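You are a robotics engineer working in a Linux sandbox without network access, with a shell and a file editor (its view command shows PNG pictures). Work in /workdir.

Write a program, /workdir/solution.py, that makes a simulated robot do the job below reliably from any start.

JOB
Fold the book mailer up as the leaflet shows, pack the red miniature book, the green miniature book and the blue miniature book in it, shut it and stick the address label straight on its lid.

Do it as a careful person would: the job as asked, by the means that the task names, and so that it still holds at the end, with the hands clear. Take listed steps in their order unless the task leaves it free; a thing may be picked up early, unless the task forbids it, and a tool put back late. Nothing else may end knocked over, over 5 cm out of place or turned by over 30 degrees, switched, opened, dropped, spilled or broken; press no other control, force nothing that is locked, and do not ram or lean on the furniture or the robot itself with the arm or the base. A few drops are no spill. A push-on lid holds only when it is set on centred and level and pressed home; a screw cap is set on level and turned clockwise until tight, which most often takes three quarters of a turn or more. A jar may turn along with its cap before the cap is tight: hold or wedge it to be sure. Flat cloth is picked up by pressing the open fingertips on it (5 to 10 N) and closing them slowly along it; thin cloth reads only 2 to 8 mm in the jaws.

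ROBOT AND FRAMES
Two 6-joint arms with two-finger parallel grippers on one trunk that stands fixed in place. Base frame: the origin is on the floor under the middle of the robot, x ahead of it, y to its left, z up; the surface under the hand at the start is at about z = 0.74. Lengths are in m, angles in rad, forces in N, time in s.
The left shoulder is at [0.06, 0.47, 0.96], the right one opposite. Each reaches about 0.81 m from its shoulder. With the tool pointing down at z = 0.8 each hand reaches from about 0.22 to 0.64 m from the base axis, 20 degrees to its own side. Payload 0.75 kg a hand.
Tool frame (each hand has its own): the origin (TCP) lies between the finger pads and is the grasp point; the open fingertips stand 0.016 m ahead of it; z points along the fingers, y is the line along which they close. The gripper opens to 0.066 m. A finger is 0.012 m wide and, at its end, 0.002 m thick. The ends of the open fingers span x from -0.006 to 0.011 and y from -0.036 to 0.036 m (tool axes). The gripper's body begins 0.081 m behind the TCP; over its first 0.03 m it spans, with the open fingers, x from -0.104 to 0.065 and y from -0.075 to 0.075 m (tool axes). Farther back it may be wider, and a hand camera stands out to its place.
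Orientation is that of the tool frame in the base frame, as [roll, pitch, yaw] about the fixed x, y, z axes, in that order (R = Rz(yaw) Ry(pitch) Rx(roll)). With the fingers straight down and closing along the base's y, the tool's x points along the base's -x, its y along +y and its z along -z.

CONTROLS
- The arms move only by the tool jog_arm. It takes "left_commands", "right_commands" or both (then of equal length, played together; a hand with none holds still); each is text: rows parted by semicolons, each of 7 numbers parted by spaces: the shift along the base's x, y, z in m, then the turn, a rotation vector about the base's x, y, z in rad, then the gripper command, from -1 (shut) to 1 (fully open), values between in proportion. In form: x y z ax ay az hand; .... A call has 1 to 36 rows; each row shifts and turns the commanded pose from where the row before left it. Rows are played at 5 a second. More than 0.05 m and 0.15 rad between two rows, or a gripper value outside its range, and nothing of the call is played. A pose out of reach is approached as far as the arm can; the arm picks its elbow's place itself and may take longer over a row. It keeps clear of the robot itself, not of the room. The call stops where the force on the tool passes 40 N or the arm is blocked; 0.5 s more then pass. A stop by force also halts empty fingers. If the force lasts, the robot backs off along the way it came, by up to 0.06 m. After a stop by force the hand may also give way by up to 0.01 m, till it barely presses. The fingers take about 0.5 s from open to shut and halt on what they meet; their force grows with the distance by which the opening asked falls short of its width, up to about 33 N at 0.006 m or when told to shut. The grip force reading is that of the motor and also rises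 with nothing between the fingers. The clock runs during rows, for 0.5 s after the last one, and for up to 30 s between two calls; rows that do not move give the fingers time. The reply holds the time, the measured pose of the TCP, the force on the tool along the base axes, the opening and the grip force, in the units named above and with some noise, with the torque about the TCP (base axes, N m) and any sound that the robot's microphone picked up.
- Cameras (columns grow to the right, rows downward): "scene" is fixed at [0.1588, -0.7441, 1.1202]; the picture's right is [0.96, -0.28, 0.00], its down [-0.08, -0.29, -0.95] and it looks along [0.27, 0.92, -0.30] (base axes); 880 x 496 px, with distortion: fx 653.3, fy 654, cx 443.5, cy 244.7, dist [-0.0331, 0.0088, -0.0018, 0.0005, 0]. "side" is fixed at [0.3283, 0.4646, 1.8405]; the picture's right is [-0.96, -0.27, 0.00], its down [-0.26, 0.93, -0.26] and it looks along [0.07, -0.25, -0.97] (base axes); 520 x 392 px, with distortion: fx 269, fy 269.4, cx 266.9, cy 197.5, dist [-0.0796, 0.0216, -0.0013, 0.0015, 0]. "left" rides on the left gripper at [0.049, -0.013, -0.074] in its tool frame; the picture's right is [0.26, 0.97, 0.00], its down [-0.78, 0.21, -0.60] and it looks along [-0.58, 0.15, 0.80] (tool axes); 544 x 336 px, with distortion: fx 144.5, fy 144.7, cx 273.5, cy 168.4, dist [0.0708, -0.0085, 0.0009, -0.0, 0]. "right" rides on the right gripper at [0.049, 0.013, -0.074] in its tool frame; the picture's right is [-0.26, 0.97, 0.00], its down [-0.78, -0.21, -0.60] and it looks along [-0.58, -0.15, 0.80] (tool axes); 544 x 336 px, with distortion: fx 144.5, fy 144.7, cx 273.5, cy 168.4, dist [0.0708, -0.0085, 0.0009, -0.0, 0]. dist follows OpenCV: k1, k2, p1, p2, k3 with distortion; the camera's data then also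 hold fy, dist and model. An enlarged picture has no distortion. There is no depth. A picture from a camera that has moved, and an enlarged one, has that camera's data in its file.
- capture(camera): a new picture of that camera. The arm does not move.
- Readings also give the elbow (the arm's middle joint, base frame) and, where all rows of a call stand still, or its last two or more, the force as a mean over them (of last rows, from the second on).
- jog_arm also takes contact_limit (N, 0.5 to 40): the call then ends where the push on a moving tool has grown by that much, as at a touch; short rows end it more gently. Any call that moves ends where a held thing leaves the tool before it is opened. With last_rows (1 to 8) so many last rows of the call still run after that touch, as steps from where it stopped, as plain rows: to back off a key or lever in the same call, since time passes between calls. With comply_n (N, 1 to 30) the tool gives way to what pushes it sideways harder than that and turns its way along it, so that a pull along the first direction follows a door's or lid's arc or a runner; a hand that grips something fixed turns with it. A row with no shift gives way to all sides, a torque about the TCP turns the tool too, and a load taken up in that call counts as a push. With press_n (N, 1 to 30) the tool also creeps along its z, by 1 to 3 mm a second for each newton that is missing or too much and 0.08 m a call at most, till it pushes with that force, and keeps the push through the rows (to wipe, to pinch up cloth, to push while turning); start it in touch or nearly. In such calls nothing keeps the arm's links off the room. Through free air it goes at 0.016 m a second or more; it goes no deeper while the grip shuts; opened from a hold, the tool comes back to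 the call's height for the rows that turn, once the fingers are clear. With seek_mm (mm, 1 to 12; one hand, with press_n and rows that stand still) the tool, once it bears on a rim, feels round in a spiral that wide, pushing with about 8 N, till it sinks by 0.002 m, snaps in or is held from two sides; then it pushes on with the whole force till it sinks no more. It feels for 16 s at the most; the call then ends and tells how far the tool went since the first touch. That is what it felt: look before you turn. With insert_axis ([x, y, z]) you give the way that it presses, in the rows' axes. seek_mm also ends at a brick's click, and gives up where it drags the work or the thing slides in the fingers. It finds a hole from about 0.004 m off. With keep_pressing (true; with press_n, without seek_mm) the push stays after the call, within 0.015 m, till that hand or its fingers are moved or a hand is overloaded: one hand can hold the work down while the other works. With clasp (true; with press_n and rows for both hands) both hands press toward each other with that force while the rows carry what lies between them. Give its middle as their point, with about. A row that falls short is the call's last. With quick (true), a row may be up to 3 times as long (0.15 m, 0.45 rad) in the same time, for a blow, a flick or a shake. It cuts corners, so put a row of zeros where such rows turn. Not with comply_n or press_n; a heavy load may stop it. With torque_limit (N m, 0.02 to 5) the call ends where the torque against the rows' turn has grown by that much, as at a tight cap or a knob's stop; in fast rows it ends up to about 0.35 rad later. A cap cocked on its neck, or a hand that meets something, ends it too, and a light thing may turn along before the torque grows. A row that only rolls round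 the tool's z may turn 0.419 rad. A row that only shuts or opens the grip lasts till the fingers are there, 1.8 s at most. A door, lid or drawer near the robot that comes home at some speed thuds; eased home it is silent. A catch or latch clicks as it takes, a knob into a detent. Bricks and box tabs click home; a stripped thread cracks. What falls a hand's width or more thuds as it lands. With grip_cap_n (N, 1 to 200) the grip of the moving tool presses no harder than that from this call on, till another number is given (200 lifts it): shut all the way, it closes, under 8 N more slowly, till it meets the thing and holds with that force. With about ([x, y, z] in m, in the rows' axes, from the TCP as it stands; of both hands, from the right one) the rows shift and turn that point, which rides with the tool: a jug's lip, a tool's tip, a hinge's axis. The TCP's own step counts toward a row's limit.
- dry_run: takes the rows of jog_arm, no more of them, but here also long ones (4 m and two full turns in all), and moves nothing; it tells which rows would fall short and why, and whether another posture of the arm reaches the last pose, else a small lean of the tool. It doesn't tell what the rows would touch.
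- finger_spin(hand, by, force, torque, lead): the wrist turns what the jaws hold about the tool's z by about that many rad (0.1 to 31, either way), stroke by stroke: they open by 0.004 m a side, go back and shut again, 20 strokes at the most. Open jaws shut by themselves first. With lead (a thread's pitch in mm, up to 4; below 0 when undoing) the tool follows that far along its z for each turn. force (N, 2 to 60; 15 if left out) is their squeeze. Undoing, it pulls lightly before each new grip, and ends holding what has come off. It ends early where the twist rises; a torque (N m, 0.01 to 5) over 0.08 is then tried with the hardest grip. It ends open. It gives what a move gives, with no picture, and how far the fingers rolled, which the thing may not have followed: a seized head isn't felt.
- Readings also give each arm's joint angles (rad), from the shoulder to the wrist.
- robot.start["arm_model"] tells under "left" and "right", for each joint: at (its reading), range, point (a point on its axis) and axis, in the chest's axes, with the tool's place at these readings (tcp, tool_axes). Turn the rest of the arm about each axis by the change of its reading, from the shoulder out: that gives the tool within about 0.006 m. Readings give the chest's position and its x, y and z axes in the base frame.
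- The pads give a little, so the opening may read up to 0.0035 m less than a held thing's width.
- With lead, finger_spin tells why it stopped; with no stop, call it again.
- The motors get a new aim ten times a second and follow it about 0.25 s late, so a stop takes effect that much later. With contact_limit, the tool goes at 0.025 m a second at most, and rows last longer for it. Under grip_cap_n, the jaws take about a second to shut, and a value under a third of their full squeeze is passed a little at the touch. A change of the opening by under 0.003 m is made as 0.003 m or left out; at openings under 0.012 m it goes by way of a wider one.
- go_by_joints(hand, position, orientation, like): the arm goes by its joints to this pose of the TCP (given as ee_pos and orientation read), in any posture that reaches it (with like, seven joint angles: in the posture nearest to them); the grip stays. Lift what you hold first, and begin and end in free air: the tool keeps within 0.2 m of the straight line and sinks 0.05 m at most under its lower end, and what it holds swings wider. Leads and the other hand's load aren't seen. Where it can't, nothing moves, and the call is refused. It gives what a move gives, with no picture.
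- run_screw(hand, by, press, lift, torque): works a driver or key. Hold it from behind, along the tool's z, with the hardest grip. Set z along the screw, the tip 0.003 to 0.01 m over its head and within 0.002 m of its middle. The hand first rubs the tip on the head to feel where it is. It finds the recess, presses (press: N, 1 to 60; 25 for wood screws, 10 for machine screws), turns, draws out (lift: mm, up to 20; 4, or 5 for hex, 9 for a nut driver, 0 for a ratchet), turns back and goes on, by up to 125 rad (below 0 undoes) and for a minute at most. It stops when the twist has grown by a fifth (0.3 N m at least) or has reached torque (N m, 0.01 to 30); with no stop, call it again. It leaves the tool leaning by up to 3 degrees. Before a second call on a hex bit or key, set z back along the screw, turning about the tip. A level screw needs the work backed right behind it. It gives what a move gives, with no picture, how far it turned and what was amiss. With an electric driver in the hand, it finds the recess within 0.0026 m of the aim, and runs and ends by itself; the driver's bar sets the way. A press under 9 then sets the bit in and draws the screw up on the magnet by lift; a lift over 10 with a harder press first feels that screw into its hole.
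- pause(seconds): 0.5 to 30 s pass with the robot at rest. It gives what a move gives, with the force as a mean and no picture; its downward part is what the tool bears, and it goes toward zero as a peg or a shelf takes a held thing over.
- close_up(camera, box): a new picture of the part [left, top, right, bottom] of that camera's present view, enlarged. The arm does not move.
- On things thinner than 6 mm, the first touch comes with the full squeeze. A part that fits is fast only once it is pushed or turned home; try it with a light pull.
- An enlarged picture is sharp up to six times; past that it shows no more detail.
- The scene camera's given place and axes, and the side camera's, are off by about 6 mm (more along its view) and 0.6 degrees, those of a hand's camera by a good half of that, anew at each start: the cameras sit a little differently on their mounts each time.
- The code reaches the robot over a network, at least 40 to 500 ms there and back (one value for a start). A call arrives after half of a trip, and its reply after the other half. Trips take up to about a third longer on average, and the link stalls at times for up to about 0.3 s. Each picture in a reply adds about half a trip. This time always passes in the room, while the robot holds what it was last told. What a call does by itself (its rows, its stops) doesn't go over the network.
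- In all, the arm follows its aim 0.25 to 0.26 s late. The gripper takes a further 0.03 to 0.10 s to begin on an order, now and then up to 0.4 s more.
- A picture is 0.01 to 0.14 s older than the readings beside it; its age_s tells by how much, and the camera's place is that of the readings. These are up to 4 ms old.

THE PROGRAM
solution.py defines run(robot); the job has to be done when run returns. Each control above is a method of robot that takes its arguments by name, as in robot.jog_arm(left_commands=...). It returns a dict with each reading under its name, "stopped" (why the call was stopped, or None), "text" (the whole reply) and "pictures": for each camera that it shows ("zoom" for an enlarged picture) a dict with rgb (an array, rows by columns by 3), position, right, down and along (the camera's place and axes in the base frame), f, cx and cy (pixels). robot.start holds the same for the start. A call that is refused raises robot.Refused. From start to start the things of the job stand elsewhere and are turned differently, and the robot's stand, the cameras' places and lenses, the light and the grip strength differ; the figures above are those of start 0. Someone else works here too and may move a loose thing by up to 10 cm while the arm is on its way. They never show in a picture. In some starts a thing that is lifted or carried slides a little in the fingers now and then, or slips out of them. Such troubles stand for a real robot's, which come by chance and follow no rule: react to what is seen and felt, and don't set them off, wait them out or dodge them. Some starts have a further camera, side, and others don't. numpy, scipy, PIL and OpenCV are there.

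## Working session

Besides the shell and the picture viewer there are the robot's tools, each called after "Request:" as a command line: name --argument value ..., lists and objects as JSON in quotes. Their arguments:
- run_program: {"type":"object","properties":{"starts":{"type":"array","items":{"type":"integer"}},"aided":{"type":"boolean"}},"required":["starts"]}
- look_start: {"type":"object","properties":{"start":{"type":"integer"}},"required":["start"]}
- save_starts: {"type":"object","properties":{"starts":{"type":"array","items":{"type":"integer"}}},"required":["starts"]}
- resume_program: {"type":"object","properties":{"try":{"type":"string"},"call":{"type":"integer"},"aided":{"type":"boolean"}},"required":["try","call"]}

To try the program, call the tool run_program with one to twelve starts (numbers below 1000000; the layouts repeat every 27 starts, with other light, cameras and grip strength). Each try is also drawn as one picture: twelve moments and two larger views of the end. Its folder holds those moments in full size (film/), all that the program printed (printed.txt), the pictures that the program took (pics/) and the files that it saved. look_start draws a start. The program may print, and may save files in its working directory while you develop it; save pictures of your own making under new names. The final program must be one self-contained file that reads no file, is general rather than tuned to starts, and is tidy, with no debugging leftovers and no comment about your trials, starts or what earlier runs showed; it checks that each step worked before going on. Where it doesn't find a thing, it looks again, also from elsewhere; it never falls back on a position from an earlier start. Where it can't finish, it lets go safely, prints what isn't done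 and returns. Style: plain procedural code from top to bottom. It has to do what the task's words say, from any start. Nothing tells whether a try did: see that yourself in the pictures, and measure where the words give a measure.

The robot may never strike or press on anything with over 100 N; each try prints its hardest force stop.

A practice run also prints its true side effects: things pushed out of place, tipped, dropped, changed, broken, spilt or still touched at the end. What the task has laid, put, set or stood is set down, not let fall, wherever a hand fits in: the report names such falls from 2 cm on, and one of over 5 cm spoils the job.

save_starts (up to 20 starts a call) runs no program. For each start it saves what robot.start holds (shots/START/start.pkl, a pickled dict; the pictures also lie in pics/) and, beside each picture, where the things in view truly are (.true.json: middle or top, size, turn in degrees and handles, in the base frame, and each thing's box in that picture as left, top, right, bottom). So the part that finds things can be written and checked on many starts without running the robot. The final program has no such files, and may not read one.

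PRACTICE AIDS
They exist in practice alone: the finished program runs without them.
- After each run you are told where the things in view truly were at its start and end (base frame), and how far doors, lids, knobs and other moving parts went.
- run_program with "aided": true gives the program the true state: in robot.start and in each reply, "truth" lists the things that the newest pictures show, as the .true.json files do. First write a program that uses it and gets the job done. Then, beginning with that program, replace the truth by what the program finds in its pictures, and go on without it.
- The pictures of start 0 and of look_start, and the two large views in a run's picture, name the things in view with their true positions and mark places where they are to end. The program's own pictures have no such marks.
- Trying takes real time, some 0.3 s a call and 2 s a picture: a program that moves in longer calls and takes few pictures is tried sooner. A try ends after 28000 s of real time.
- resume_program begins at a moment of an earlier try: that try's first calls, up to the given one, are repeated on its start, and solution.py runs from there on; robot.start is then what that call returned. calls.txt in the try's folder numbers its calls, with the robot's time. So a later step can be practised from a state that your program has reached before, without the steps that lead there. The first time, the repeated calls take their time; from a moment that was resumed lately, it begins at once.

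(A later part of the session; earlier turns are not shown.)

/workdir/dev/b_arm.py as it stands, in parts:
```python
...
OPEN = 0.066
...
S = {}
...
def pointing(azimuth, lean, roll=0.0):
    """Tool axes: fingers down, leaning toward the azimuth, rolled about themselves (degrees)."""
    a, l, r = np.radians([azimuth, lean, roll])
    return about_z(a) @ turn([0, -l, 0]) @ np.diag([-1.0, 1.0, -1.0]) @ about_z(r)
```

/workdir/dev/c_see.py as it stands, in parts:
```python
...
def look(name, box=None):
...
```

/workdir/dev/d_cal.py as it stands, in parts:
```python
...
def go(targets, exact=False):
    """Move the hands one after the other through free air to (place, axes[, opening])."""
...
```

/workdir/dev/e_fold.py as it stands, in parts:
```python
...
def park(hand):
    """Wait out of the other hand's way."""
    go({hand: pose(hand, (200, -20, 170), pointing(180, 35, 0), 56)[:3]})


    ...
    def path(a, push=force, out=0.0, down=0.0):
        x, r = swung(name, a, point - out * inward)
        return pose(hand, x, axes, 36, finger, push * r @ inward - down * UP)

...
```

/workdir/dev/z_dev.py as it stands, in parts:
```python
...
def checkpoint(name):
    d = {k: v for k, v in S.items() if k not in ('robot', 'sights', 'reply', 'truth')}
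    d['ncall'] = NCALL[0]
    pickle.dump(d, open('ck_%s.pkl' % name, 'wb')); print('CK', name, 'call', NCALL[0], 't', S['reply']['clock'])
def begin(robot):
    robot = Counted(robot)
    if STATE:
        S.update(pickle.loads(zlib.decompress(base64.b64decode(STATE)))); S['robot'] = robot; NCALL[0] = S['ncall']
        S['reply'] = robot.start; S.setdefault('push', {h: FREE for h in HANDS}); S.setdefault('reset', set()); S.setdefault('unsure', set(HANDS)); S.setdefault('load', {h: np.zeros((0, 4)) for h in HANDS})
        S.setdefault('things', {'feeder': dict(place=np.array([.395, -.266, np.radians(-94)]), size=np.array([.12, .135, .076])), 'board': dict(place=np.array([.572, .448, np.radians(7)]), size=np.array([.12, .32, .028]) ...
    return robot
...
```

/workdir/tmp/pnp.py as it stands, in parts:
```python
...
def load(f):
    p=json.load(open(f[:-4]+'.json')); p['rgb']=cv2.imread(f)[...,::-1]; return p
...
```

```bash
cd /workdir && cat dev/g_pack.py dev/h_shut.py dev/z_dev.py build.py mock.py lib.py mont.py; cat exp/e27.py exp/e28.py; ls exp
```

```text
# ---------------------------------------------------------------- packing the books

BOOK = np.array([54.0, 78.0, 16.0])
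PACKING_LEAN = 18


def comfortable(hand, p, R):
    """Whether a tool pose lies well within the arm's reach."""
    try:
        q = posture(hand, p, R)
    except Trouble:
        return False
    return np.linalg.norm(p - 0.2 * R[:, 2] - S['model'][hand]['point'][1]) < 0.585 and q[4] > 0.2 and abs(q[5]) < 2.98


def book_grip(hand, top, yaw):
    """Tool axes across a book, as near as the arm allows to those that it is packed with."""
    ways = [(abs(lean - PACKING_LEAN) + 1.2 * abs(skew) + 2 * abs(tilt), end, lean, skew, tilt) for end in (90, -90)
            for lean in (18, 24, 12, 6, 0) for skew in (0, 5, -5, 10, -10) for tilt in (0, 5, -5)]
    for _, end, lean, skew, tilt in sorted(ways):
        azimuth = np.degrees(yaw) + end + skew
        R = turn(about_z(np.radians(azimuth))[:, 0] * np.radians(tilt)) @ pointing(azimuth, lean, 180)
        if all(comfortable(hand, top + height * MM * UP - R @ TIP, R) for height in (-10, 60)):
            return R
    raise Trouble('a book is out of reach')


def take_book(hand, top, yaw, depth):
    """Pick a book up across its width, with the fingertips so many mm below its top."""
    R = book_grip(hand, top, yaw)

    def at(height, gap=OPEN):
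        return top + height * MM * UP - R @ TIP, R, gap, FREE

    go({hand: at(60)[:3]})
    move(hand, at(8), speed=0.1)
    settle([hand])
    move(hand, at(-depth), speed=0.04)
    settle([hand], tries=1)
    limit_grip(hand, 14)
    move(hand, *[at(-depth, 0)] * 5)
    print('   grip', jaws(hand), (true_pose(hand, S['q'][hand])[0] + R @ TIP - top) * 1000)
    S['load'][hand] = np.array([[*(R.T @ (about_z(yaw) @ [x, y, depth - 8]) + TIP / MM), 13] for x in (-17, 17) for y in (-29, 0, 29)]) * MM
    move(hand, at(15, 0), speed=0.05)
    move(hand, at(60, 0), speed=0.15)


def in_mailer(hand, u, height, gap, force=0):
    return pose(hand, (u, 4, height), pointing(90, PACKING_LEAN, 180), gap, push=(0, 0, -force))


def lay_book(hand, u, depth):
    """Set the held book down on the mailer's floor and let go of it."""
    rest = 3 + BOOK[2] - depth
    go({hand: in_mailer(hand, u, 100, 0)[:3]}, True)
    move(hand, in_mailer(hand, u, rest + 24, 0), speed=0.08)
    settle([hand])
    move(hand, in_mailer(hand, u, rest, 0), in_mailer(hand, u, rest, 0, 3), speed=0.04)
    S['load'][hand] = np.zeros((0, 4))
    print('   down', jaws(hand), tip(hand))
    move(hand, *[in_mailer(hand, u, rest + 1, 61)] * 3, in_mailer(hand, u, 32, 61), speed=0.06)


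def push_book(hand, start, end):
    """Push a book along the mailer's floor with the shut fingers."""
    behind = np.sign(start - end) * (BOOK[0] / 2 + 6)
    limit_grip(hand, 200)
    move(hand, *[in_mailer(hand, start + behind * 1.3, 32, 0)] * 3, speed=0.08)
    move(hand, in_mailer(hand, start + behind * 1.3, 10, 0), speed=0.08)
    settle([hand], tries=1)
    follow(hand, lambda u: in_mailer(hand, np.sign(end) * u + behind, 10, 0), abs(start) - 8, abs(end), speed=0.04)
    print('   pushed', tip(hand))
    move(hand, in_mailer(hand, end + behind * 1.3, 30, 0), speed=0.08)

# ---------------------------------------------------------------- shutting the mailer


def on_top(name, lid, tuck, u, beyond, off=0.0):
    """A point (u, v, height) on the outside of the lid or the tuck, so many mm beyond the crease between them."""
    R, t = panel_frames({'back': 90, 'lid': lid, 'tuck': tuck})[name]
    return R @ [u, 214.3 + beyond, -2 - off] + t / MM + 1.5 * UP


def fold_wing(hand):
    """Fold a wing of the lid right over, so that it stays in."""
    pinch_flap(hand, 1, on_top('lid', S['folds']['lid'], 0, 0, -50)[1], 92, 114, 54)


def crease_tuck(hand):
    """Take the tuck between the fingers from above and turn it over toward the robot."""
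    def at(lid, tuck, gap=0, d=27):
        r = turn([np.radians(lid + tuck), 0, 0])
        along = r @ pointing(180, np.interp(lid + tuck, [0, 40], [16, 5]))[:, 2]
        return pose(hand, on_top('tuck', lid, tuck, 25, d, -2), facing(along, r @ (0, -1, 0)), gap)

    lid, tuck = S['folds']['lid'], S['folds']['tuck']
    go({hand: at(lid, tuck, 36, 80)[:3]}, True)
    move(hand, at(lid, tuck, 36), *[at(lid, tuck, gap) for gap in (15, 0, 0, 0)], speed=0.08)
    print(jaws(hand))
    move(hand, *[at(lid + f * (-12 - lid), tuck + f * (106 - tuck)) for f in np.linspace(0.1, 1, 10)], speed=0.08)
    cheat(tag='over'); print(jaws(hand), tip(hand), tip_of(hand, at(-12, 106)))
    assume(tuck=53)
    move(hand, *[at(-8, 90), at(-4, 70), at(0, 53, 8), at(0, 53, 30), at(0, 53, 30), at(0, 53, 30, 80)], speed=0.08)


def set_wing(hand):
    """Take the wing loosely between the fingers, so that it stands square to the lid."""
    def at(d, gap):
        u, v, height = on_top('lid', S['folds']['lid'], 0, 92, -42, -d)
        return pose(hand, (u, v, height), pointing(100, 42, 180), gap)

    go({hand: at(85, 44)[:3]}, True)
    move(hand, at(40, 44), speed=0.06)
    settle([hand])
    move(hand, *[at(40, gap) for gap in (20, 5, 5, 5, 5, 20, 30, 30)], at(85, 30), speed=0.08)


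def press_wall(hand):
    """Hold the mailer down by the top of a side wall, clear of the lid."""
    def at(height, force=0):
        return pose(hand, (100.5, -5, height), pointing(180, 43, 90), push=(0, 0, -force))

    go({hand: at(95)[:3]}, True)
    move(hand, at(70), speed=0.06)
    settle([hand])
    move(hand, at(66, 3), at(66, 16), speed=0.04)
    print('   press', tip(hand), felt(hand))


def shut_lid(hand):
    """Pinch lid and tuck together at their crease, lead the tuck in behind the front wall and press the lid home."""
    def at(lid, gap, back, lean=0.0, force=0, off=0):
        along = turn([np.radians(lean), 0, 0]) @ pointing(180, 14 - 0.4 * lean)[:, 2]
        return pose(hand, on_top('lid', lid, 0, 20, -back, off), facing(along, (0, -1, 0)), gap, -1, (0, 0, -force))

    def pinched(lid, tuck=122):
        lean = np.interp(lid, [27, 70], [0, 26])
        slope = np.radians(lid - lean)
        corner = np.radians(180 - tuck) - slope
        d = np.interp(lid, [10, 50], [30, 22])
        back = d * np.cos(corner) / np.cos(slope)
        return at(lid, back * np.sin(slope) + d * np.sin(corner) + 3, back, lean)

    lid = S['folds']['lid']
    go({hand: at(lid, 44, -48, off=4)[:3]}, True)
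    move(hand, at(lid, 44, 3, off=3), at(lid + 2, 44, 20), speed=0.04)
    cheat(tag='down'); print(tip(hand, -1))
    move(hand, at(lid + 6, 36, 22), pinched(lid + 10), pinched(lid + 10), speed=0.03)
    cheat(tag='pinched'); print(jaws(hand), tip(hand, -1))
    follow(hand, pinched, lid + 10, 45, -1, within=4)
    cheat(tag='45'); print(jaws(hand), tip(hand, -1))
    follow(hand, pinched, 45, 75, -1, within=2)
    cheat(tag='75'); print(jaws(hand), tip(hand, -1))
    move(hand, *[at(76, 44, 33, 26, 2)] * 4)
    cheat(tag='open'); print(jaws(hand), tip(hand, -1))
    move(hand, at(77, 54, 32, 12, 2), at(78, 66, 30, 6, 2), at(90, 66, 28, 6, 3), speed=0.04)
    cheat(tag='90')
    move(hand, at(90, 66, 28, 6, 14), speed=0.04)
    cheat(tag='pressed')
    unload(hand, rise=50)
    cheat(tag='off')

import pickle, base64, time, zlib
np.set_printoptions(precision=1, suppress=True, linewidth=200)
NCALL = [0]
class Counted:
    def __init__(self, robot): self.r = robot; self.start = robot.start; self.Refused = robot.Refused
    def __getattr__(self, name):
        f = getattr(self.r, name)
        def call(**kw):
            NCALL[0] += 1
            out = f(**kw)
            if out.get('truth'): S['truth'] = out['truth']
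            t = [l[:200] for l in out['text'].split('\n') if l and not re.match(r'(clock|left_|right_|chest|stops so far|stopped in|\w+ joints allow)', l)]
            if t and name not in ('capture', 'close_up'): print('   TEXT', NCALL[0], t)
            if out.get('stopped') and 'left the tool' in out['stopped']: print('   (left tool)', NCALL[0])
            return out
        return call
def checkpoint(name):
    d = {k: v for k, v in S.items() if k not in ('robot', 'sights', 'reply', 'truth')}
    d['ncall'] = NCALL[0]
    pickle.dump(d, open('ck_%s.pkl' % name, 'wb')); print('CK', name, 'call', NCALL[0], 't', S['reply']['clock'])
def begin(robot):
    robot = Counted(robot)
    if STATE:
        S.update(pickle.loads(zlib.decompress(base64.b64decode(STATE)))); S['robot'] = robot; NCALL[0] = S['ncall']
        S['reply'] = robot.start; S.setdefault('push', {h: FREE for h in HANDS}); S.setdefault('reset', set()); S.setdefault('unsure', set(HANDS)); S.setdefault('load', {h: np.zeros((0, 4)) for h in HANDS})
        S.setdefault('things', {'feeder': dict(place=np.array([.395, -.266, np.radians(-94)]), size=np.array([.12, .135, .076])), 'board': dict(place=np.array([.572, .448, np.radians(7)]), size=np.array([.12, .32, .028]))})
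    return robot
SHORT = {'front wall': 'F', 'back wall': 'B', 'lid': 'L', 'right front ear': 'RFe', 'right back ear': 'RBe', 'left front ear': 'LFe', 'left back ear': 'LBe',
         'right outer wall': 'Ro', 'right wall top': 'Rt', 'right inner wall': 'Ri', 'left outer wall': 'Lo', 'left wall top': 'Lt', 'left inner wall': 'Li', 'right lid wing': 'Rw', 'left lid wing': 'Lw'}
def truth():
    o = []
    for t in S.get('truth', []):
        if 'now' in t and abs(t['now']) > 0.15: o.append('%s=%.1f' % (SHORT.get(t['name'][12:], t['name'][12:]), t['now']))
        if t['name'] == 'book mailer': o.append('box %s %d t%d' % (','.join('%d' % round(x * 1000) for x in t['centre']), t['yaw'], t['tilt']))
    return ' '.join(sorted(o))
def zoom_at(name, x, size=0.12):
    o, B = box_frame(); pic = S['pic0'][name]
    if name in HANDS: pic = dict(pic, q=S['q'][name])
    p, R = camera_pose(pic); c = (o + B @ (np.array(x) * MM) - p) @ R; m = pixels(pic, c); w = size * pic['f'] / c[2]; h = w * pic['size'][0] / pic['size'][1]
    w = min(w, pic['size'][1] / 2 - 1); h = min(h, pic['size'][0] / 2 - 1)
    m = np.clip(m, [w, h], [pic['size'][1] - w, pic['size'][0] - h])
    return look(name, [m[0] - w, m[1] - h, m[0] + w, m[1] + h])
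def keep_pics(start):
    S['pic0'] = {n: dict({k: v for k, v in p.items() if k != 'rgb'}, size=p['rgb'].shape) for n, p in start['pictures'].items()}
def rep(tag, h, f=0, pic=None):
    if pic: zoom_at(*pic)
    B = box_frame()[1]
    print(tag, tip(h, f), 'F', -B.T @ S['reply'][h + '_wrist_force'], 'felt', B.T @ felt(h), truth() if pic else '')
def angles(x, size=0.1, cam='side'):
    zoom_at(cam, x, size)
    return {SHORT.get(t['name'][12:], t['name'][12:]): t['now'] for t in S.get('truth', []) if 'now' in t}
def dry(targets):
    cmds = {}
    for h, poses in targets.items():
        p0, R0 = S['command'][h]; rows = []; q = S['aim'][h]
        for t in poses:
            q = posture(h, t[0], t[1]); p, R = chain(h, q)[:2]
            rows.append(' '.join('%.5f' % x for x in [*(p - p0), *turn_of(R @ R0.T), 2 * t[2] / OPEN - 1])); p0, R0 = p, R
        cmds[h + '_commands'] = ';'.join(rows)
    return S['robot'].dry_run(**cmds)
MOCK = False

LOCAL={'front':(0,-82.9),'back':(0,83.1),'lid':(0,164.5),'base':(0,0)}
for _n,_s in SIDE.items(): LOCAL.update({_n+' outer':(135*_s,0),_n+' top':(169.8*_s,0),_n+' inner':(203.9*_s,0),_n+' wing':(115.4*_s,164.3),_n+' front ear':(122.5*_s,-81.6),_n+' back ear':(122.5*_s,81.6)})
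def pname(t): return t['name'][12:].replace(' wall top',' top').replace(' wall','').replace('lid wing','wing').replace(' flap','') or 'base'
LOCAL['tuck']=(0,242)
def true_state():
    T=[t for t in S.get('truth',[]) if t['name'].startswith('book mailer') and 'centre' in t and pname(t) in LOCAL]
    f=dict(S['folds']); f.update({pname(t):t['now'] for t in T if 'now' in t})
    if len(T)<3: return S['box'],f
    seen=[pname(t) for t in T]
    free=['base']+[k for k in PANELS if k!='base' and (abs(f.get(k,0)-93)<0.05 or k not in seen and any(PANELS[n]['parent']==k for n in seen))]
    def res(x):
        F=panel_frames({**f,**dict(zip(free,x[3:]))}); o,B=box_frame(x[:3])
        return np.r_[np.concatenate([o+B@(F[pname(t)][0]@np.r_[LOCAL[pname(t)],0]*MM+F[pname(t)][1])-t['centre'] for t in T]),[(a-f.get(k,0))*1e-5 for k,a in zip(free,x[3:])]]
    r=least_squares(res,np.r_[S['box'],[f.get(k,0) for k in free]]); f.update(zip(free,r.x[3:]))
    if abs(f['base'])<1: f['base']=0
    if np.abs(r.fun).max()>.003: print('   misfit',np.abs(r.fun).max()*1000)
    return r.x[:3],f
def short(f): return ' '.join('%s=%.0f'%('tilt' if k=='base' else ''.join(w[0] for w in k.split()).upper(),v) for k,v in sorted(f.items()) if abs(v)>1.5)
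def cheat(*cams,tag=''):
    if MOCK: return
    got={}; S['truth']=[]
    for c in ('side',)+cams:
        pic=zoom_at(c,(0,30,40),0.3) if c=='side' else look(c)
        got.update({t['name']:t for t in S['truth']}); S['truth']=list(got.values())
        if c!='side': SHOTS.append((pic,len(SHOTS)))
    S['box'],S['folds']=true_state()
    for k,(pic,i) in enumerate(SHOTS):
        if not isinstance(i,tuple): SHOTS[k]=(pic,(S['box'],S['folds']))
    if SHOTS: pickle.dump(SHOTS,open('shots.pkl','wb'))
    print(' ',tag,short(S['folds']),'|',(S['box']*[1000,1000,57.296]),*[box_frame()[1].T@felt(h) for h in cams if h in HANDS])
SHOTS=[]
def assume(**f):
    S['folds'].update({k.replace('_',' '):v for k,v in f.items()})
def lagq(h): print('    ',h,'tip',tip(h),'lag',np.degrees(S['aim'][h]-S['q'][h]),'q',np.degrees(S['q'][h]).round(),'F',S['reply'][h+'_wrist_force'])
def books_in_box():
    o,B=box_frame()
    for t in S.get('truth',[]):
        if t['name']=='miniature book':
            x=B.T@(np.array(t['centre'])-o)/MM
            if abs(x[0])<150: print('     book',x,'yaw %.0f tilt %d'%((t['yaw']-np.degrees(S['box'][2])+90)%180-90,t['tilt']))
import sys,glob,base64,zlib,re
# build.py exp.py [checkpoint.pkl]
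parts=[open(f).read() for f in sorted(glob.glob('dev/[a-y]_*.py'))]
st=''
if len(sys.argv)>2:
    import pickle
    st=base64.b64encode(zlib.compress(open(sys.argv[2],'rb').read())).decode(); print('resume call',pickle.load(open(sys.argv[2],'rb'))['ncall'])
src=''.join(parts)+open('dev/z_dev.py').read()+'\nSTATE=%r\n'%st+open(sys.argv[1]).read()
compile(src,'solution.py','exec'); open('solution.py','w').write(src)
# python3 mock.py : runs solution.py kinematically; reports reach, wrist conditioning, clearances for each play()
import sys,traceback
G={'__name__':'sol'}; exec(compile(open('solution.py').read(),'solution.py','exec'),G); exec(open('geo.py').read(),G); globals().update(G)
FR=[]; V='-v' in sys.argv
def line():
    f=[x for x in traceback.extract_stack() if x.filename=='solution.py' and x.name not in('go','mv','<lambda>','move','settle')]
    return '%s:%d'%(f[-1].name,f[-1].lineno)
def fplay(tracks,**o):
    n=max(len(r) for r in tracks.values()); w={}
    def low(k,v): w[k]=min(w.get(k,(9,'')),v)
    for k in range(n):
        for h,rows in tracks.items():
            q,gap,push=rows[min(k,len(rows)-1)]
            low('jump '+h,(-np.abs(q-S['aim'][h]).max(),'')); low('wrist '+h,(abs(q[4]),''))
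            S['aim'][h]=q; S['q'][h]=q.copy(); S['grip'][h]=gap; S['push'][h]=push; S['command'][h]=S['read'][h]=chain(h,q)[:2]; S['reply'][h+'_finger_gap']=max(gap,.004)
            if k%2==0 or k==n-1:
                a,b=room_clear(h,q,gap); low('stand '+h,a); low('table '+h,b)
        if (k==n-1 or k%3==0 and all(r[0][2] is FREE for r in tracks.values())) and S.get('folds'):
            for h in HANDS:
                for name,v in panel_clear(h,S['q'][h],S['grip'][h],S['folds']).items(): low('card '+h,(v[1],name))
        if k%2==0 or k==n-1: low('hands',min(hands_clear(S['q'],S['grip']),hands_clear({h:S['q'][h]+levers(h,S['q'][h])@S['push'][h]/STIFFNESS for h in HANDS},S['grip'])))
    lim={'jump':-0.3,'wrist':0.25,'stand':0.025,'table':0.008,'hands':0.02,'card':0.004}
    bad=['%s %d %s'%(k,v[0]*(57.3 if k[0] in 'jw' else 1000),v[1]) for k,v in w.items() if v[0]<lim[k.split()[0]]]
    S['reply']['clock']+=n*0.2+0.8
    if bad or V: print(len(FR),line(),n,'; '.join(bad),*([h[0]+str(np.degrees(S['q'][h]).round().astype(int).tolist()) for h in tracks] if V else []))
    FR.append((line(),dict(S['q']),dict(S['grip']),dict(S.get('folds',{})),S['box'].copy()))
def fjump(h,q): S['aim'][h]=q; S['q'][h]=q.copy(); S['command'][h]=S['read'][h]=chain(h,q)[:2]
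class Any(dict):
    def __missing__(s,k): return np.zeros(3) if 'force' in k and 'wrist' in k or 'moment' in k else 50.0
class Rb:
    start=Any(); Refused=Exception
    def __getattr__(s,n): return lambda **k: Any(text='',stopped=None)
G.update(play=fplay,jump=fjump,settle=lambda *a,**k:None,look=lambda *a,**k:None,zoom_at=lambda *a,**k:None,angles=lambda *a,**k:Any(),checkpoint=lambda *a:None,MOCK=True)
if '-q' in sys.argv: G['print']=lambda *a,**k:None
try: G['run'](Rb())
except Exception: traceback.print_exc(limit=-3)
print('time',S['reply']['clock']-50)
pick=[int(a) for a in sys.argv[1:] if a.lstrip('-').isdigit()]
if pick:
    ims=[]
    for i in pick:
        S['box']=FR[i][4]; ims.append(draw(*FR[i][1:4]))
    cv2.imwrite('tmp/a.png',np.vstack(ims))
import glob
for _f in sorted(glob.glob('/workdir/dev/[a-y]_*.py')): exec(compile(open(_f).read(),_f,'exec'))
import pickle
np.set_printoptions(precision=1,suppress=True,linewidth=200)
exec(open('/workdir/geo.py').read())
import cv2,sys,numpy as np
# usage: mont.py cols width files...
cols=int(sys.argv[1]); W=int(sys.argv[2]); fs=sys.argv[3:]
ims=[]
for f in fs:
    im=cv2.imread(f); im=cv2.resize(im,(W,int(W*im.shape[0]/im.shape[1])),interpolation=cv2.INTER_AREA if W<im.shape[1] else cv2.INTER_CUBIC)
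    cv2.putText(im,f.split('/')[-1][:-4],(4,16),0,0.5,(0,255,255),1); ims.append(im)
H=max(i.shape[0] for i in ims)
ims=[np.vstack([i,np.zeros((H-i.shape[0],W,3),'u1')]) for i in ims]
while len(ims)%cols: ims.append(np.zeros((H,W,3),'u1'))
cv2.imwrite('tmp/a.png',np.vstack([np.hstack(ims[i:i+cols]) for i in range(0,len(ims),cols)]))
def run(robot):
    robot=begin(robot); h='left'
    go({'right':pose('right',(230,-40,150),pointing(180,20,-60),56)[:3]})
    go({h:pose(h,(150,-40,150),pointing(120,20,120),66)[:3]})
    for k,(x,y,yaw) in enumerate([(.586,.341,4),(.572,.448,7),(.559,.555,10)]):
        depth=10 if k<2 else 7
        take_book(h,np.array([x,y,.768]),np.radians(yaw),depth)
        u=(-28,28,0)[k]
        lay_book(h,u,depth)
        if k<2: push_book(h,u,u/28*58)
        move(h,in_mailer(h,0,100,S['grip'][h]/MM),speed=.15)
        cheat(h,tag='book'); books_in_box(); checkpoint('book%d'%k)
    limit_grip(h,200); checkpoint('packed')
def run(robot):
    robot=begin(robot)
    set_wing('left'); assume(left_wing=90); cheat(tag='set')
    checkpoint('tuck')
    shut_lid('left'); assume(lid=90,tuck=90)
    unload('right',rise=50); cheat('left',tag='end')
    checkpoint('shut')
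e1.py
e10.py
e11.py
e12.py
e13.py
e14.py
e15.py
e16.py
e17.py
e18.py
e19.py
e2.py
e20.py
e21.py
e22.py
e23.py
e24.py
e25.py
e26.py
e27.py
e28.py
e29.py
e3.py
e4.py
e5.py
e6.py
e7.py
e8.py
e9.py
```

```bash
cd /workdir && cat geo.py; cat runs/072_start15/printed.txt | tail -30; ls runs/072_start15 runs/072_start15/film runs/072_start15/pics | head -60
```

```text
# hand geometry + clearances (dev only); needs lib.py exec'd
import itertools
def hand_boxes(hand,gap):
    g=gap/MM/2; cy=13*SIDE[hand]
    b={'rail':(-20,20,-77,77,-98,-73),'plate':(-33,33,-77,77,-98,-92),'cam':(44,65,cy-12,cy+12,-90,-68),'camarm':(20,60,cy-6,cy+6,-100,-85),
       'mount':(-112,-35,-25,25,-135,-96),'body':(-35,33,-40,40,-165,-98),'wrist':(-25,25,-32,32,-225,-165)}
    for s in (-1,1):
        for k,(z0,z1) in enumerate(((8,17),(0,8),(-10,0),(-20,-10),(-32,-20),(-45,-32),(-73,-45))):
            d=16-z0; y0,y1=g+0.087*(16-z1),g+min(26,1.5+0.466*d)
            b['f%d%d'%(s,k)]=(max(-27,-1.3-0.42*d),min(28,8.7+0.32*d),*sorted((s*y0,s*y1)),z0,z1)
    return list(b),np.array(list(b.values())).reshape(-1,3,2)*MM
def finger_points(gap):
    g=gap/MM/2; P=[]
    for s in (-1,1):
        for z in np.r_[17,np.arange(14,-73,-3.)]:
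            d=17-z
            for x in np.linspace(max(-27,-1.3-0.42*d),min(28,8.7+0.32*d),3):
                P+=[(x,s*(g+0.087*d),z),(x,s*(g+min(26,1.5+0.466*d)),z)]
    return np.array(P)*MM
_G=np.array([c for c in itertools.product((0,.25,.5,.75,1),repeat=3) if sum(x in(0,1) for x in c)>=2])
def hand_points(hand,gap):
    names,B=hand_boxes(hand,gap); k=[i for i,n in enumerate(names) if n[0]!='f']
    P=(B[k,None,:,0]+_G[None]*(B[k,None,:,1]-B[k,None,:,0])).reshape(-1,3); F=finger_points(gap)
    return np.r_[P,F],np.array([names[i] for i in k for _ in _G]+['finger']*len(F))
def sdf(P,B):
    d=np.maximum(B[None,:,:,0]-P[:,None],P[:,None]-B[None,:,:,1])
    return np.linalg.norm(np.maximum(d,0),axis=2)+np.minimum(d.max(2),0)
def world_points(hand,q,gap):
    p,R=true_pose(hand,q); P,n=hand_points(hand,gap); return p+P@R.T,n
def arm_line(hand,q):
    pts=chain(hand,q)[2]; return pts[2]+np.linspace(0,1,12)[:,None]*(pts[4]-pts[2])
def hands_clear(q,gap):
    best=(9,'')
    for a,b in (HANDS,HANDS[::-1]):
        P,n=world_points(a,q[a],gap[a]); p,R=true_pose(b,q[b]); names,B=hand_boxes(b,gap[b])
        d=sdf((P-p)@R,B); i,j=np.unravel_index(d.argmin(),d.shape); best=min(best,(d[i,j],'%s %s-%s'%(a[0],n[i],names[j])))
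        d=sdf((arm_line(a,q[a])-p)@R,B)-0.03; best=min(best,(d.min(),a[0]+' forearm'))
    return best
OBST={'feeder':(.395,-.266,-94,.12,.135,.076),'board':(.572,.448,7,.12,.32,.028)}
STAND=np.array([[[-.5,.17],[-.7,.7],[0,.83]]])
def room_clear(hand,q,gap):
    P,n=world_points(hand,q,gap); d=sdf(P,STAND)[:,0]; body=n!='finger'
    low=((P[body,2]-TABLE).min(),n[body][P[body,2].argmin()])
    for name,(x,y,yaw,a,b,h) in OBST.items():
        e=sdf((P-[x,y,TABLE])@about_z(np.radians(yaw)),np.array([[[-a/2,a/2],[-b/2,b/2],[0,h]]]))[:,0]; low=min(low,(e.min(),n[e.argmin()]+'-'+name))
    return (d.min(),n[d.argmin()]),low
def _grid(O):
    x,y=np.meshgrid(np.arange(O[:,0].min(),O[:,0].max(),.007),np.arange(O[:,1].min(),O[:,1].max(),.007)); P=np.c_[x.ravel(),y.ravel()]
    P=P[[cv2.pointPolygonTest((O/MM).astype('f4'),tuple(p/MM),False)>0 for p in P]]
    E=[a+(b-a)*f for a,b in zip(O,np.roll(O,-1,0)) for f in np.arange(0,1,.005/np.linalg.norm(b-a))]
    P=np.r_[P,E]; return np.c_[P,0*P[:,0]]
GRID={k:_grid(p['outline']) for k,p in PANELS.items()}
def panel_clear(hand,q,gap,folds,only=None):
    """per panel: (distance of fingers, distance of body)"""
    p,Q=true_pose(hand,q); names,Bx=hand_boxes(hand,gap); fin=np.array([n[0]=='f' for n in names]); o,B=box_frame(); out={}
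    for name,(R,t) in panel_frames(folds).items():
        if only is not None and name not in only: continue
        d=sdf(((GRID[name]@R.T+t)@B.T+o-p)@Q,Bx).min(0)-HALF; out[name]=(d[fin].min(),d[~fin].min())
    return out
def raised(f): return [k for k,(R,t) in panel_frames(f).items() if R[2,2]<0.999 or abs(t[2])>1e-4]
def draw(q,gap,folds,views=((-60,25),(-90,0),(0,0),(-90,89)),size=300,scale=700,centre=(0,0,.07)):
    o,B=box_frame(); faces=[]
    for name,(R,t) in panel_frames(folds).items():
        O=PANELS[name]['outline']; faces.append((np.c_[O,0*O[:,0]]@R.T+t,(110,170,215),0))
    for h in q:
        p,R=true_pose(h,q[h]); names,Bx=hand_boxes(h,gap[h]); col=(200,120,60) if h=='left' else (80,80,200)
        for b in Bx:
            for ax in range(3):
                for s in (0,1):
                    i,j=[k for k in range(3) if k!=ax]; C=np.zeros((4,3)); C[:,ax]=b[ax,s]; C[:,i]=b[i,[0,1,1,0]]; C[:,j]=b[j,[0,0,1,1]]
                    faces.append(((p+C@R.T-o)@B,col,1))
    ims=[]
    for az,el in views:
        a,e=np.radians([az,el]); w=np.array([np.cos(a)*np.cos(e),np.sin(a)*np.cos(e),np.sin(e)]); r=np.array([-np.sin(a),np.cos(a),0]); u=np.cross(w,r)
        im=np.full((size,size,3),255,'u1')
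        for F,col,k in sorted(faces,key=lambda f:(f[0]@w).mean()):
            X=np.round((np.c_[(F-centre)@r,-(F-centre)@u]*scale+size/2)*8).astype('i4'); ov=im.copy(); cv2.fillPoly(ov,[X],col,cv2.LINE_AA,3); im=cv2.addWeighted(ov,.55,im,.45,0); cv2.polylines(im,[X],True,(40,40,40),1,cv2.LINE_AA,3)
        ims.append(im)
    return np.hstack(ims)
def reach(hand,t):
    p,R=t[:2]; d=np.linalg.norm(p-0.2*R[:,2]-S['model'][hand]['point'][1])
    try: q=np.degrees(posture(hand,p,R)).round().astype(int).tolist()
    except Trouble: q=None
    return '%.3f %s'%(d,q)
def search(hand,gen,score,n=400,top=6,seed=0):
    rng=np.random.default_rng(seed); out=[]
    def ev(x):
        t=gen(*x)
        try: q=posture(hand,*t[:2])
        except Trouble: return None
        if np.linalg.norm(t[0]-0.2*t[1][:,2]-S['model'][hand]['point'][1])>0.585 or q[4]<0.3 or abs(q[5])>2.8: return None
        a,b=room_clear(hand,q,t[2]); return min(score(q,t[2]),a[0]-0.012,b[0]+0.01),q
    lo,hi=np.array(gen.range,float).T
    for i in range(n):
        x=rng.uniform(lo,hi) if i<n*.6 or not out else np.clip(sorted(out,key=lambda o:-o[0])[rng.integers(min(5,len(out)))][1]+rng.normal(size=len(lo))*(hi-lo)*.07,lo,hi)
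        r=ev(x.round())
        if r: out.append((r[0],x.round(),r[1]))
    for s,x,q in sorted(out,key=lambda o:-o[0])[:top]: print('%.0f'%(s*1000),x.astype(int).tolist(),np.degrees(q).round().astype(int).tolist())
def clear_of(hand,q,gap,foldsets,skip=()):
    return min(min(v) for f in foldsets for k,v in panel_clear(hand,q,gap,f,raised(f)).items() if k not in skip)
def versus(hand,q,gap,others):
    return min(hands_clear({hand:q,OTHER[hand]:posture(OTHER[hand],*t[:2])},{hand:gap,OTHER[hand]:t[2]})[0] for t in others)
def parts_clear(hand,q,gap,folds,finger=0,touch=()):
    """least clearance (m, what) to the card; the working finger (0: both) may touch the named panels"""
    p,Q=true_pose(hand,q); names,Bx=hand_boxes(hand,gap); o,B=box_frame(); best=(9,'')
    work=np.array([n[0]=='f' and (finger==0 or (n[1]=='-')==(finger*SIDE[hand]<0)) for n in names]); fin=np.array([n[0]=='f' for n in names]); up=raised(folds)
    for name,(R,t) in panel_frames(folds).items():
        d=sdf(((GRID[name]@R.T+t)@B.T+o-p)@Q,Bx).min(0)-HALF
        if name in touch: d[work]=9
        if name not in up: d[fin]=9
        best=min(best,(d.min(),names[d.argmin()]+'/'+name))
    return best
def own(hand,f):
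    sw=(lambda k:k) if hand=='right' else (lambda k:k.replace('right','X').replace('left','right').replace('X','left'))
    return {sw(k):v for k,v in f.items()} if isinstance(f,dict) else [sw(k) for k in f]
def rate(hand,steps,other=None):
    """steps: (pose, folds, finger, touch) in own-side names; other: pose(s) of the other hand"""
    worst=(9,''); q=None; oq=[(posture(OTHER[hand],*t[:2]),t[2]) for t in other or []]
    for k,(t,f,fin,touch) in enumerate(steps):
        try: q=posture(hand,*t[:2])
        except Trouble: return (-1,'reach %d'%k),None
        a,b=room_clear(hand,q,t[2]); c=parts_clear(hand,q,t[2],own(hand,f),fin,own(hand,touch))
        L=[(a[0]-0.015,'stand '+a[1]),(b[0],'low '+b[1]),c,(0.6-np.linalg.norm(t[0]-0.2*t[1][:,2]-S['model'][hand]['point'][1]),'far'),((q[4]-0.25)*0.15,'wrist'),((2.95-abs(q[5]))*0.1,'twist'),((1.75-abs(q[3]))*0.1,'roll')]
        for qq,g in oq: d=hands_clear({hand:q,OTHER[hand]:qq},{hand:t[2],OTHER[hand]:g}); L.append((d[0]-0.015,d[1]))
        m=min(L); worst=min(worst,(m[0],'%s @%d'%(m[1],k)))
    return worst,q
def best(hands,gen,ranges,n=250,top=3,seed=0,other=None):
    rng=np.random.default_rng(seed); lo,hi=np.array(ranges,float).T; out=[]
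    for i in range(n):
        x=rng.uniform(lo,hi) if i<n*.35 else np.clip(out[rng.integers(min(4,len(out)))][1]+rng.normal(size=len(lo))*(hi-lo)*(.12 if i<n*.7 else .05),lo,hi)
        x=x.round(); w=(9,'')
        for h in hands:
            r,q=rate(h,gen(h,*x),other(OTHER[h]) if other else None); w=min(w,(r[0],h[0]+' '+r[1]))
            if out and len(out)>4 and w[0]<out[4][0][0]: break
        out.append((w,x)); out.sort(key=lambda o:-o[0][0])
    for w,x in out[:top]: print('%.0f'%(w[0]*1000),w[1],x.astype(int).tolist())
    return out[0][1]
   tight route left -0.8582669759391454 [24.2 25.3]
  set B=90 F=90 LBE=90 LFE=90 LI=89 LO=90 LT=90 LW=89 RBE=91 RFE=91 RI=85 RO=90 RT=94 RW=89 T=53 | [380.5  77.3 -88. ]
CK tuck call 407 t 833.3
  down B=90 F=90 LBE=90 LFE=90 LI=89 LO=90 LT=90 LW=89 L=6 RBE=91 RFE=91 RI=85 RO=90 RT=94 RW=89 T=112 | [380.6  77.2 -88. ]
[ 19.4  49.9 147.7]
  pinched B=91 F=89 LBE=90 LFE=90 LI=89 LO=90 LT=90 LW=89 L=5 RBE=91 RFE=91 RI=85 RO=90 RT=94 RW=89 T=118 | [380.6  77.2 -88. ]
30.8 [ 19.3  40.4 146.5]
   (left tool) 416
  45 B=91 F=90 LBE=90 LFE=90 LI=89 LO=90 LT=90 LW=89 L=39 RBE=91 RFE=90 RI=85 RO=90 RT=94 RW=89 T=114 | [380.5  77.2 -88. ]
27.4 [ 18.4   0.2 125.1]
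  75 B=90 F=90 LBE=90 LFE=90 LI=89 LO=89 LT=90 LW=89 L=76 RBE=91 RFE=90 RI=85 RO=90 RT=94 RW=89 T=103 | [383.   77.1 -88.9]
40.800000000000004 [ 16.4 -10.9  81.5]
  open B=90 F=89 LBE=90 LFE=90 LI=89 LO=89 LT=90 LW=89 L=70 RBE=91 RFE=90 RI=85 RO=90 RT=94 RW=89 T=103 | [383.1  77.3 -88.8]
43.8 [ 20.2 -10.6  89.4]
  90 B=91 F=89 LBE=90 LFE=90 LI=89 LO=89 LT=90 LW=89 L=81 RBE=91 RFE=90 RI=85 RO=90 RT=94 RW=89 T=98 | [383.2  77.2 -88.9]
  pressed B=92 F=89 LBE=90 LFE=90 LI=89 LO=89 LT=90 LW=89 L=91 RBE=91 RFE=90 RI=85 RO=90 RT=94 RW=89 T=88 | [383.2  77.1 -88.9]
  off B=91 F=89 LBE=90 LFE=90 LI=89 LO=89 LT=90 LW=89 L=91 RBE=91 RFE=90 RI=85 RO=90 RT=94 RW=89 T=88 | [383.1  77.2 -88.9]
  end B=91 F=89 LBE=90 LFE=90 LI=89 LO=89 LT=90 LW=89 L=91 RBE=91 RFE=90 RI=85 RO=90 RT=94 RW=89 T=88 | [383.2  77.3 -88.9] [  6.7   3.2 -11.5]
CK shut call 432 t 870.9
runs/072_start15:
calls.txt
ck_shut.pkl
ck_tuck.pkl
film
film.png
pics
printed.txt
shots.pkl
solution.py

runs/072_start15/film:
00_686s.png
01_686s.png
02_724s.png
03_724s.png
04_767s.png
05_767s.png
06_810s.png
07_810s.png
08_852s.png
09_852s.png
10_872s.png
11_872s.png

runs/072_start15/pics:
468_zoom.json
468_zoom.png
478_zoom.json
478_zoom.png
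484_zoom.json
484_zoom.png
486_zoom.json
486_zoom.png
490_zoom.json
490_zoom.png
493_zoom.json
493_zoom.png
495_zoom.json
495_zoom.png
497_zoom.json
497_zoom.png
499_zoom.json
499_zoom.png
501_zoom.json
501_zoom.png
503_zoom.json
503_zoom.png
504_left.json
504_left.png
```

```bash
cd /workdir && python3 - <<'E'
import json
for n in (15,0,7):
    d=json.load(open(f'shots/{n}/pics/000_scene.true.json')) if __import__('os').path.exists(f'shots/{n}/pics/000_scene.true.json') else None
    if d is None:
        import glob; print(glob.glob(f'shots/{n}/*'), glob.glob(f'shots/{n}/pics/*')); continue
    for t in d['things']:
        if not t['name'].startswith('book mailer'): print(n,t)
E
```

```text
15 {'name': 'miniature book', 'centre': [0.586, 0.341, 0.76], 'size': [0.054, 0.078, 0.016], 'yaw': 4.0, 'tilt': 0, 'foot_top_z': [0.752, 0.768], 'box': [414, 214, 453, 238]}
15 {'name': 'miniature book', 'centre': [0.572, 0.448, 0.76], 'size': [0.054, 0.078, 0.016], 'yaw': 7.0, 'tilt': 0, 'foot_top_z': [0.752, 0.768], 'box': [394, 197, 431, 220]}
15 {'name': 'miniature book', 'centre': [0.559, 0.555, 0.76], 'size': [0.054, 0.078, 0.016], 'yaw': 10.0, 'tilt': 0, 'foot_top_z': [0.752, 0.768], 'box': [376, 184, 412, 204]}
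15 {'name': 'address label', 'centre': [0.358, -0.263, 0.815], 'size': [0.06, 0.08, 0.0], 'yaw': -94.0, 'tilt': 0, 'foot_top_z': [0.814, 0.816], 'box': [360, 388, 447, 438]}
0 {'name': 'miniature book', 'centre': [0.472, 0.386, 0.76], 'size': [0.054, 0.078, 0.016], 'yaw': 3.0, 'tilt': 0, 'foot_top_z': [0.752, 0.768], 'box': [424, 231, 465, 253]}
0 {'name': 'miniature book', 'centre': [0.462, 0.494, 0.76], 'size': [0.054, 0.078, 0.016], 'yaw': 6.0, 'tilt': 0, 'foot_top_z': [0.752, 0.768], 'box': [406, 217, 444, 237]}
0 {'name': 'miniature book', 'centre': [0.452, 0.601, 0.76], 'size': [0.054, 0.078, 0.016], 'yaw': 9.0, 'tilt': 0, 'foot_top_z': [0.752, 0.768], 'box': [390, 206, 426, 224]}
0 {'name': 'address label', 'centre': [0.397, -0.266, 0.815], 'size': [0.06, 0.08, 0.0], 'yaw': -104.0, 'tilt': 0, 'foot_top_z': [0.814, 0.816], 'box': [515, 377, 618, 415]}
0 {'name': 'book board', 'centre': [0.462, 0.494, 0.746], 'size': [0.12, 0.32, 0.012], 'yaw': 6.0, 'tilt': 0, 'foot_top_z': [0.74, 0.752], 'box': [375, 211, 485, 264]}
7 {'name': 'miniature book', 'centre': [0.496, 0.317, 0.76], 'size': [0.054, 0.078, 0.016], 'yaw': -25.0, 'tilt': 0, 'foot_top_z': [0.752, 0.768], 'box': [415, 280, 452, 300]}
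7 {'name': 'miniature book', 'centre': [0.536, 0.417, 0.76], 'size': [0.054, 0.078, 0.016], 'yaw': -22.0, 'tilt': 0, 'foot_top_z': [0.752, 0.768], 'box': [426, 268, 458, 285]}
7 {'name': 'miniature book', 'centre': [0.576, 0.517, 0.76], 'size': [0.054, 0.078, 0.016], 'yaw': -19.0, 'tilt': 0, 'foot_top_z': [0.752, 0.768], 'box': [435, 258, 463, 273]}
7 {'name': 'address label', 'centre': [0.381, -0.276, 0.815], 'size': [0.06, 0.08, 0.0], 'yaw': -99.0, 'tilt': 0, 'foot_top_z': [0.814, 0.816], 'box': [410, 376, 502, 405]}
7 {'name': 'book board', 'centre': [0.536, 0.417, 0.746], 'size': [0.12, 0.32, 0.012], 'yaw': -22.0, 'tilt': 0, 'foot_top_z': [0.74, 0.752], 'box': [397, 264, 479, 308]}
```

```bash
cd /workdir && python3 - <<'E'
import json,glob
for n in (15,0,7):
    seen={}
    for f in glob.glob(f'shots/{n}/pics/*.true.json'):
        d=json.load(open(f))
        for t in d['things']:
            if not t['name'].startswith('book mailer') and t['name']!='miniature book': seen[t['name']]=t
        ks=[k for k in d if k!='things']
    for t in seen.values(): print(n,t)
    print(ks, {k:d[k] for k in ks})
E
ls start0 start0/pics
```

```text
15 {'name': 'address label', 'centre': [0.358, -0.263, 0.815], 'size': [0.06, 0.08, 0.0], 'yaw': -94.0, 'tilt': 0, 'foot_top_z': [0.814, 0.816]}
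['time_s'] {'time_s': 0.0}
0 {'name': 'address label', 'centre': [0.397, -0.266, 0.815], 'size': [0.06, 0.08, 0.0], 'yaw': -104.0, 'tilt': 0, 'foot_top_z': [0.814, 0.816]}
0 {'name': 'book board', 'centre': [0.462, 0.494, 0.746], 'size': [0.12, 0.32, 0.012], 'yaw': 6.0, 'tilt': 0, 'foot_top_z': [0.74, 0.752], 'box': [200, 91, 345, 156]}
['time_s'] {'time_s': 0.0}
7 {'name': 'address label', 'centre': [0.381, -0.276, 0.815], 'size': [0.06, 0.08, 0.0], 'yaw': -99.0, 'tilt': 0, 'foot_top_z': [0.814, 0.816]}
7 {'name': 'book board', 'centre': [0.536, 0.417, 0.746], 'size': [0.12, 0.32, 0.012], 'yaw': -22.0, 'tilt': 0, 'foot_top_z': [0.74, 0.752], 'box': [220, 70, 346, 173]}
['time_s'] {'time_s': 0.0}
start0:
pics

start0/pics:
000_left.json
000_left.png
000_right.json
000_right.png
000_scene.json
000_scene.png
000_side.json
000_side.png
```

View /workdir/start0/pics/000_scene.png

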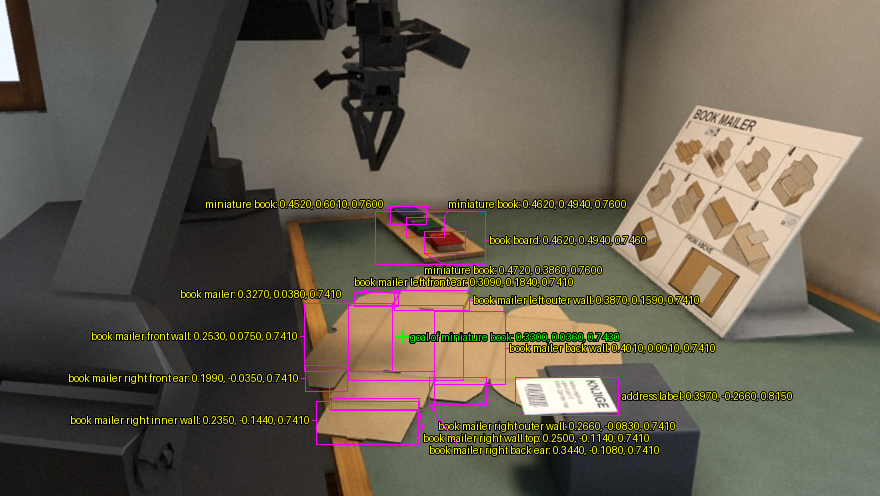

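View /workdir/runs/072_start15/film.png

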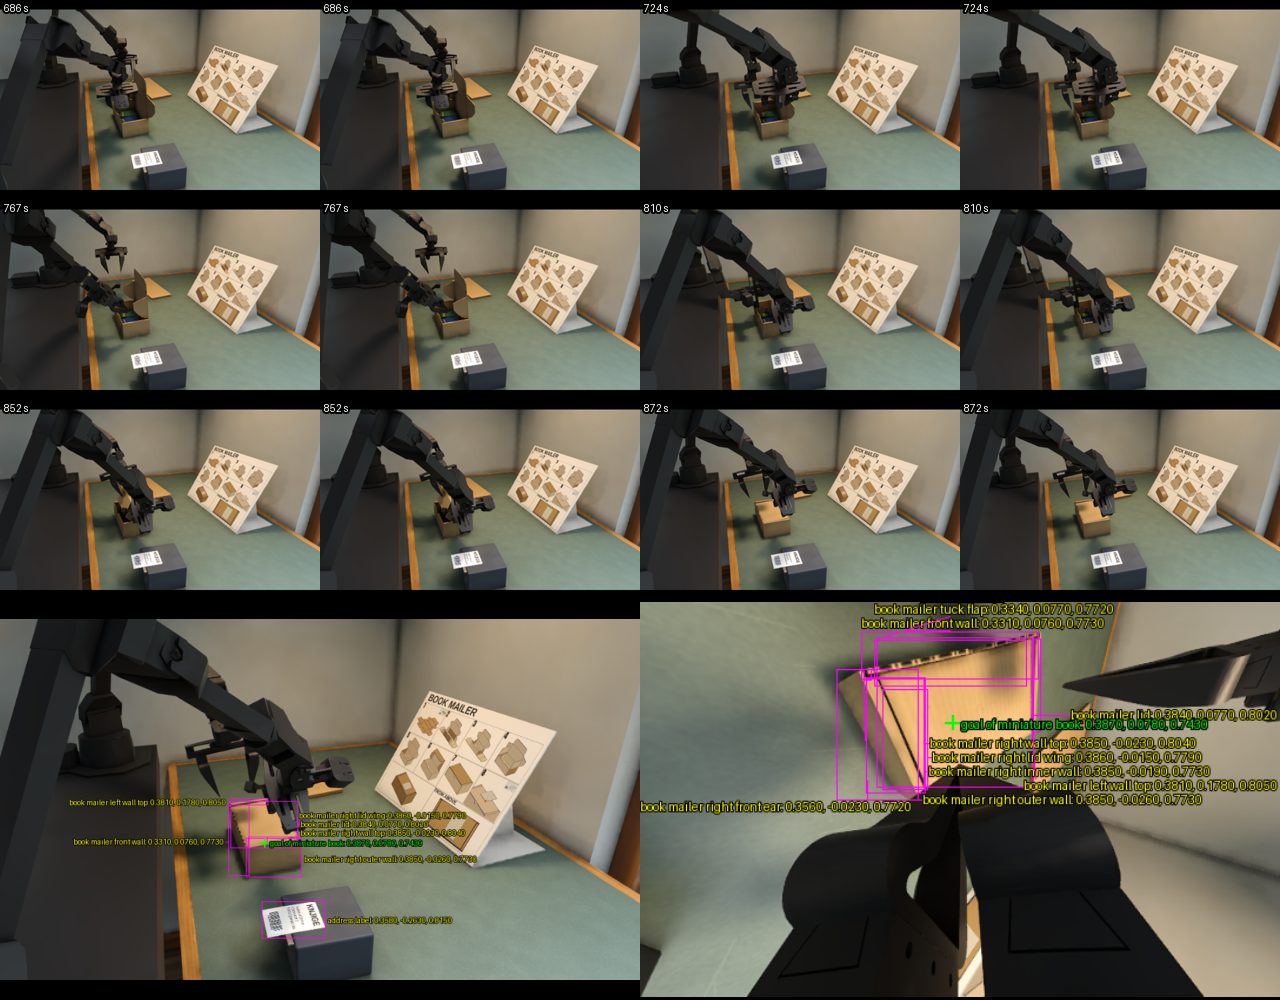

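```bash
cd /workdir && cat > exp/e30.py <<'E'
def run(robot):
    robot=begin(robot)
    pic=look('scene'); print(pic['rgb'].shape)
    look('scene',(330,360,500,456))
    look('scene',(610,230,780,326))
    look('scene',(680,200,850,296))
    for t in S['truth']:
        if 'label' in t['name'] or 'goal' in t['name']: print(t)
    park('left')
    go({'right':(np.array([.30,-.26,.88]),pointing(0,35,0),OPEN)})
    look('right')
    for t in S['truth']:
        if 'label' in t['name'] or 'goal' in t['name']: print(t)
    go({'right':(np.array([.34,-.16,.83]),pointing(-90,35,0),OPEN)})
    look('right')
    checkpoint('seen')
E
python3 build.py exp/e30.py runs/072_start15/ck_shut.pkl && python3 mock.py -q -v
```

```text
resume call 432
time 0.0Traceback (most recent call last):
  File "/workdir/mock.py", line 35, in <module>
    try: G['run'](Rb())
         ~~~~~~~~^^^^^^
  File "solution.py", line 1353, in run
    pic=look('scene'); print(pic['rgb'].shape)
                             ~~~^^^^^^^
TypeError: 'NoneType' object is not subscriptable
```

```bash
cd /workdir && sed -i "s/pic=look('scene'); print(pic\['rgb'\].shape)/look('scene')/; s/for t in S\['truth'\]/for t in S.get('truth',[])/" exp/e30.py && python3 build.py exp/e30.py runs/072_start15/ck_shut.pkl && python3 mock.py -q -v
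```

```text
resume call 432
0 park:749 9  l[13, -1, 126, 45, 52, -97]
1 run:1360 12  r[58, -4, 141, -55, 37, 100]
2 run:1364 15  r[56, 43, 76, -19, 92, 149]
time 9.600000000000001
```

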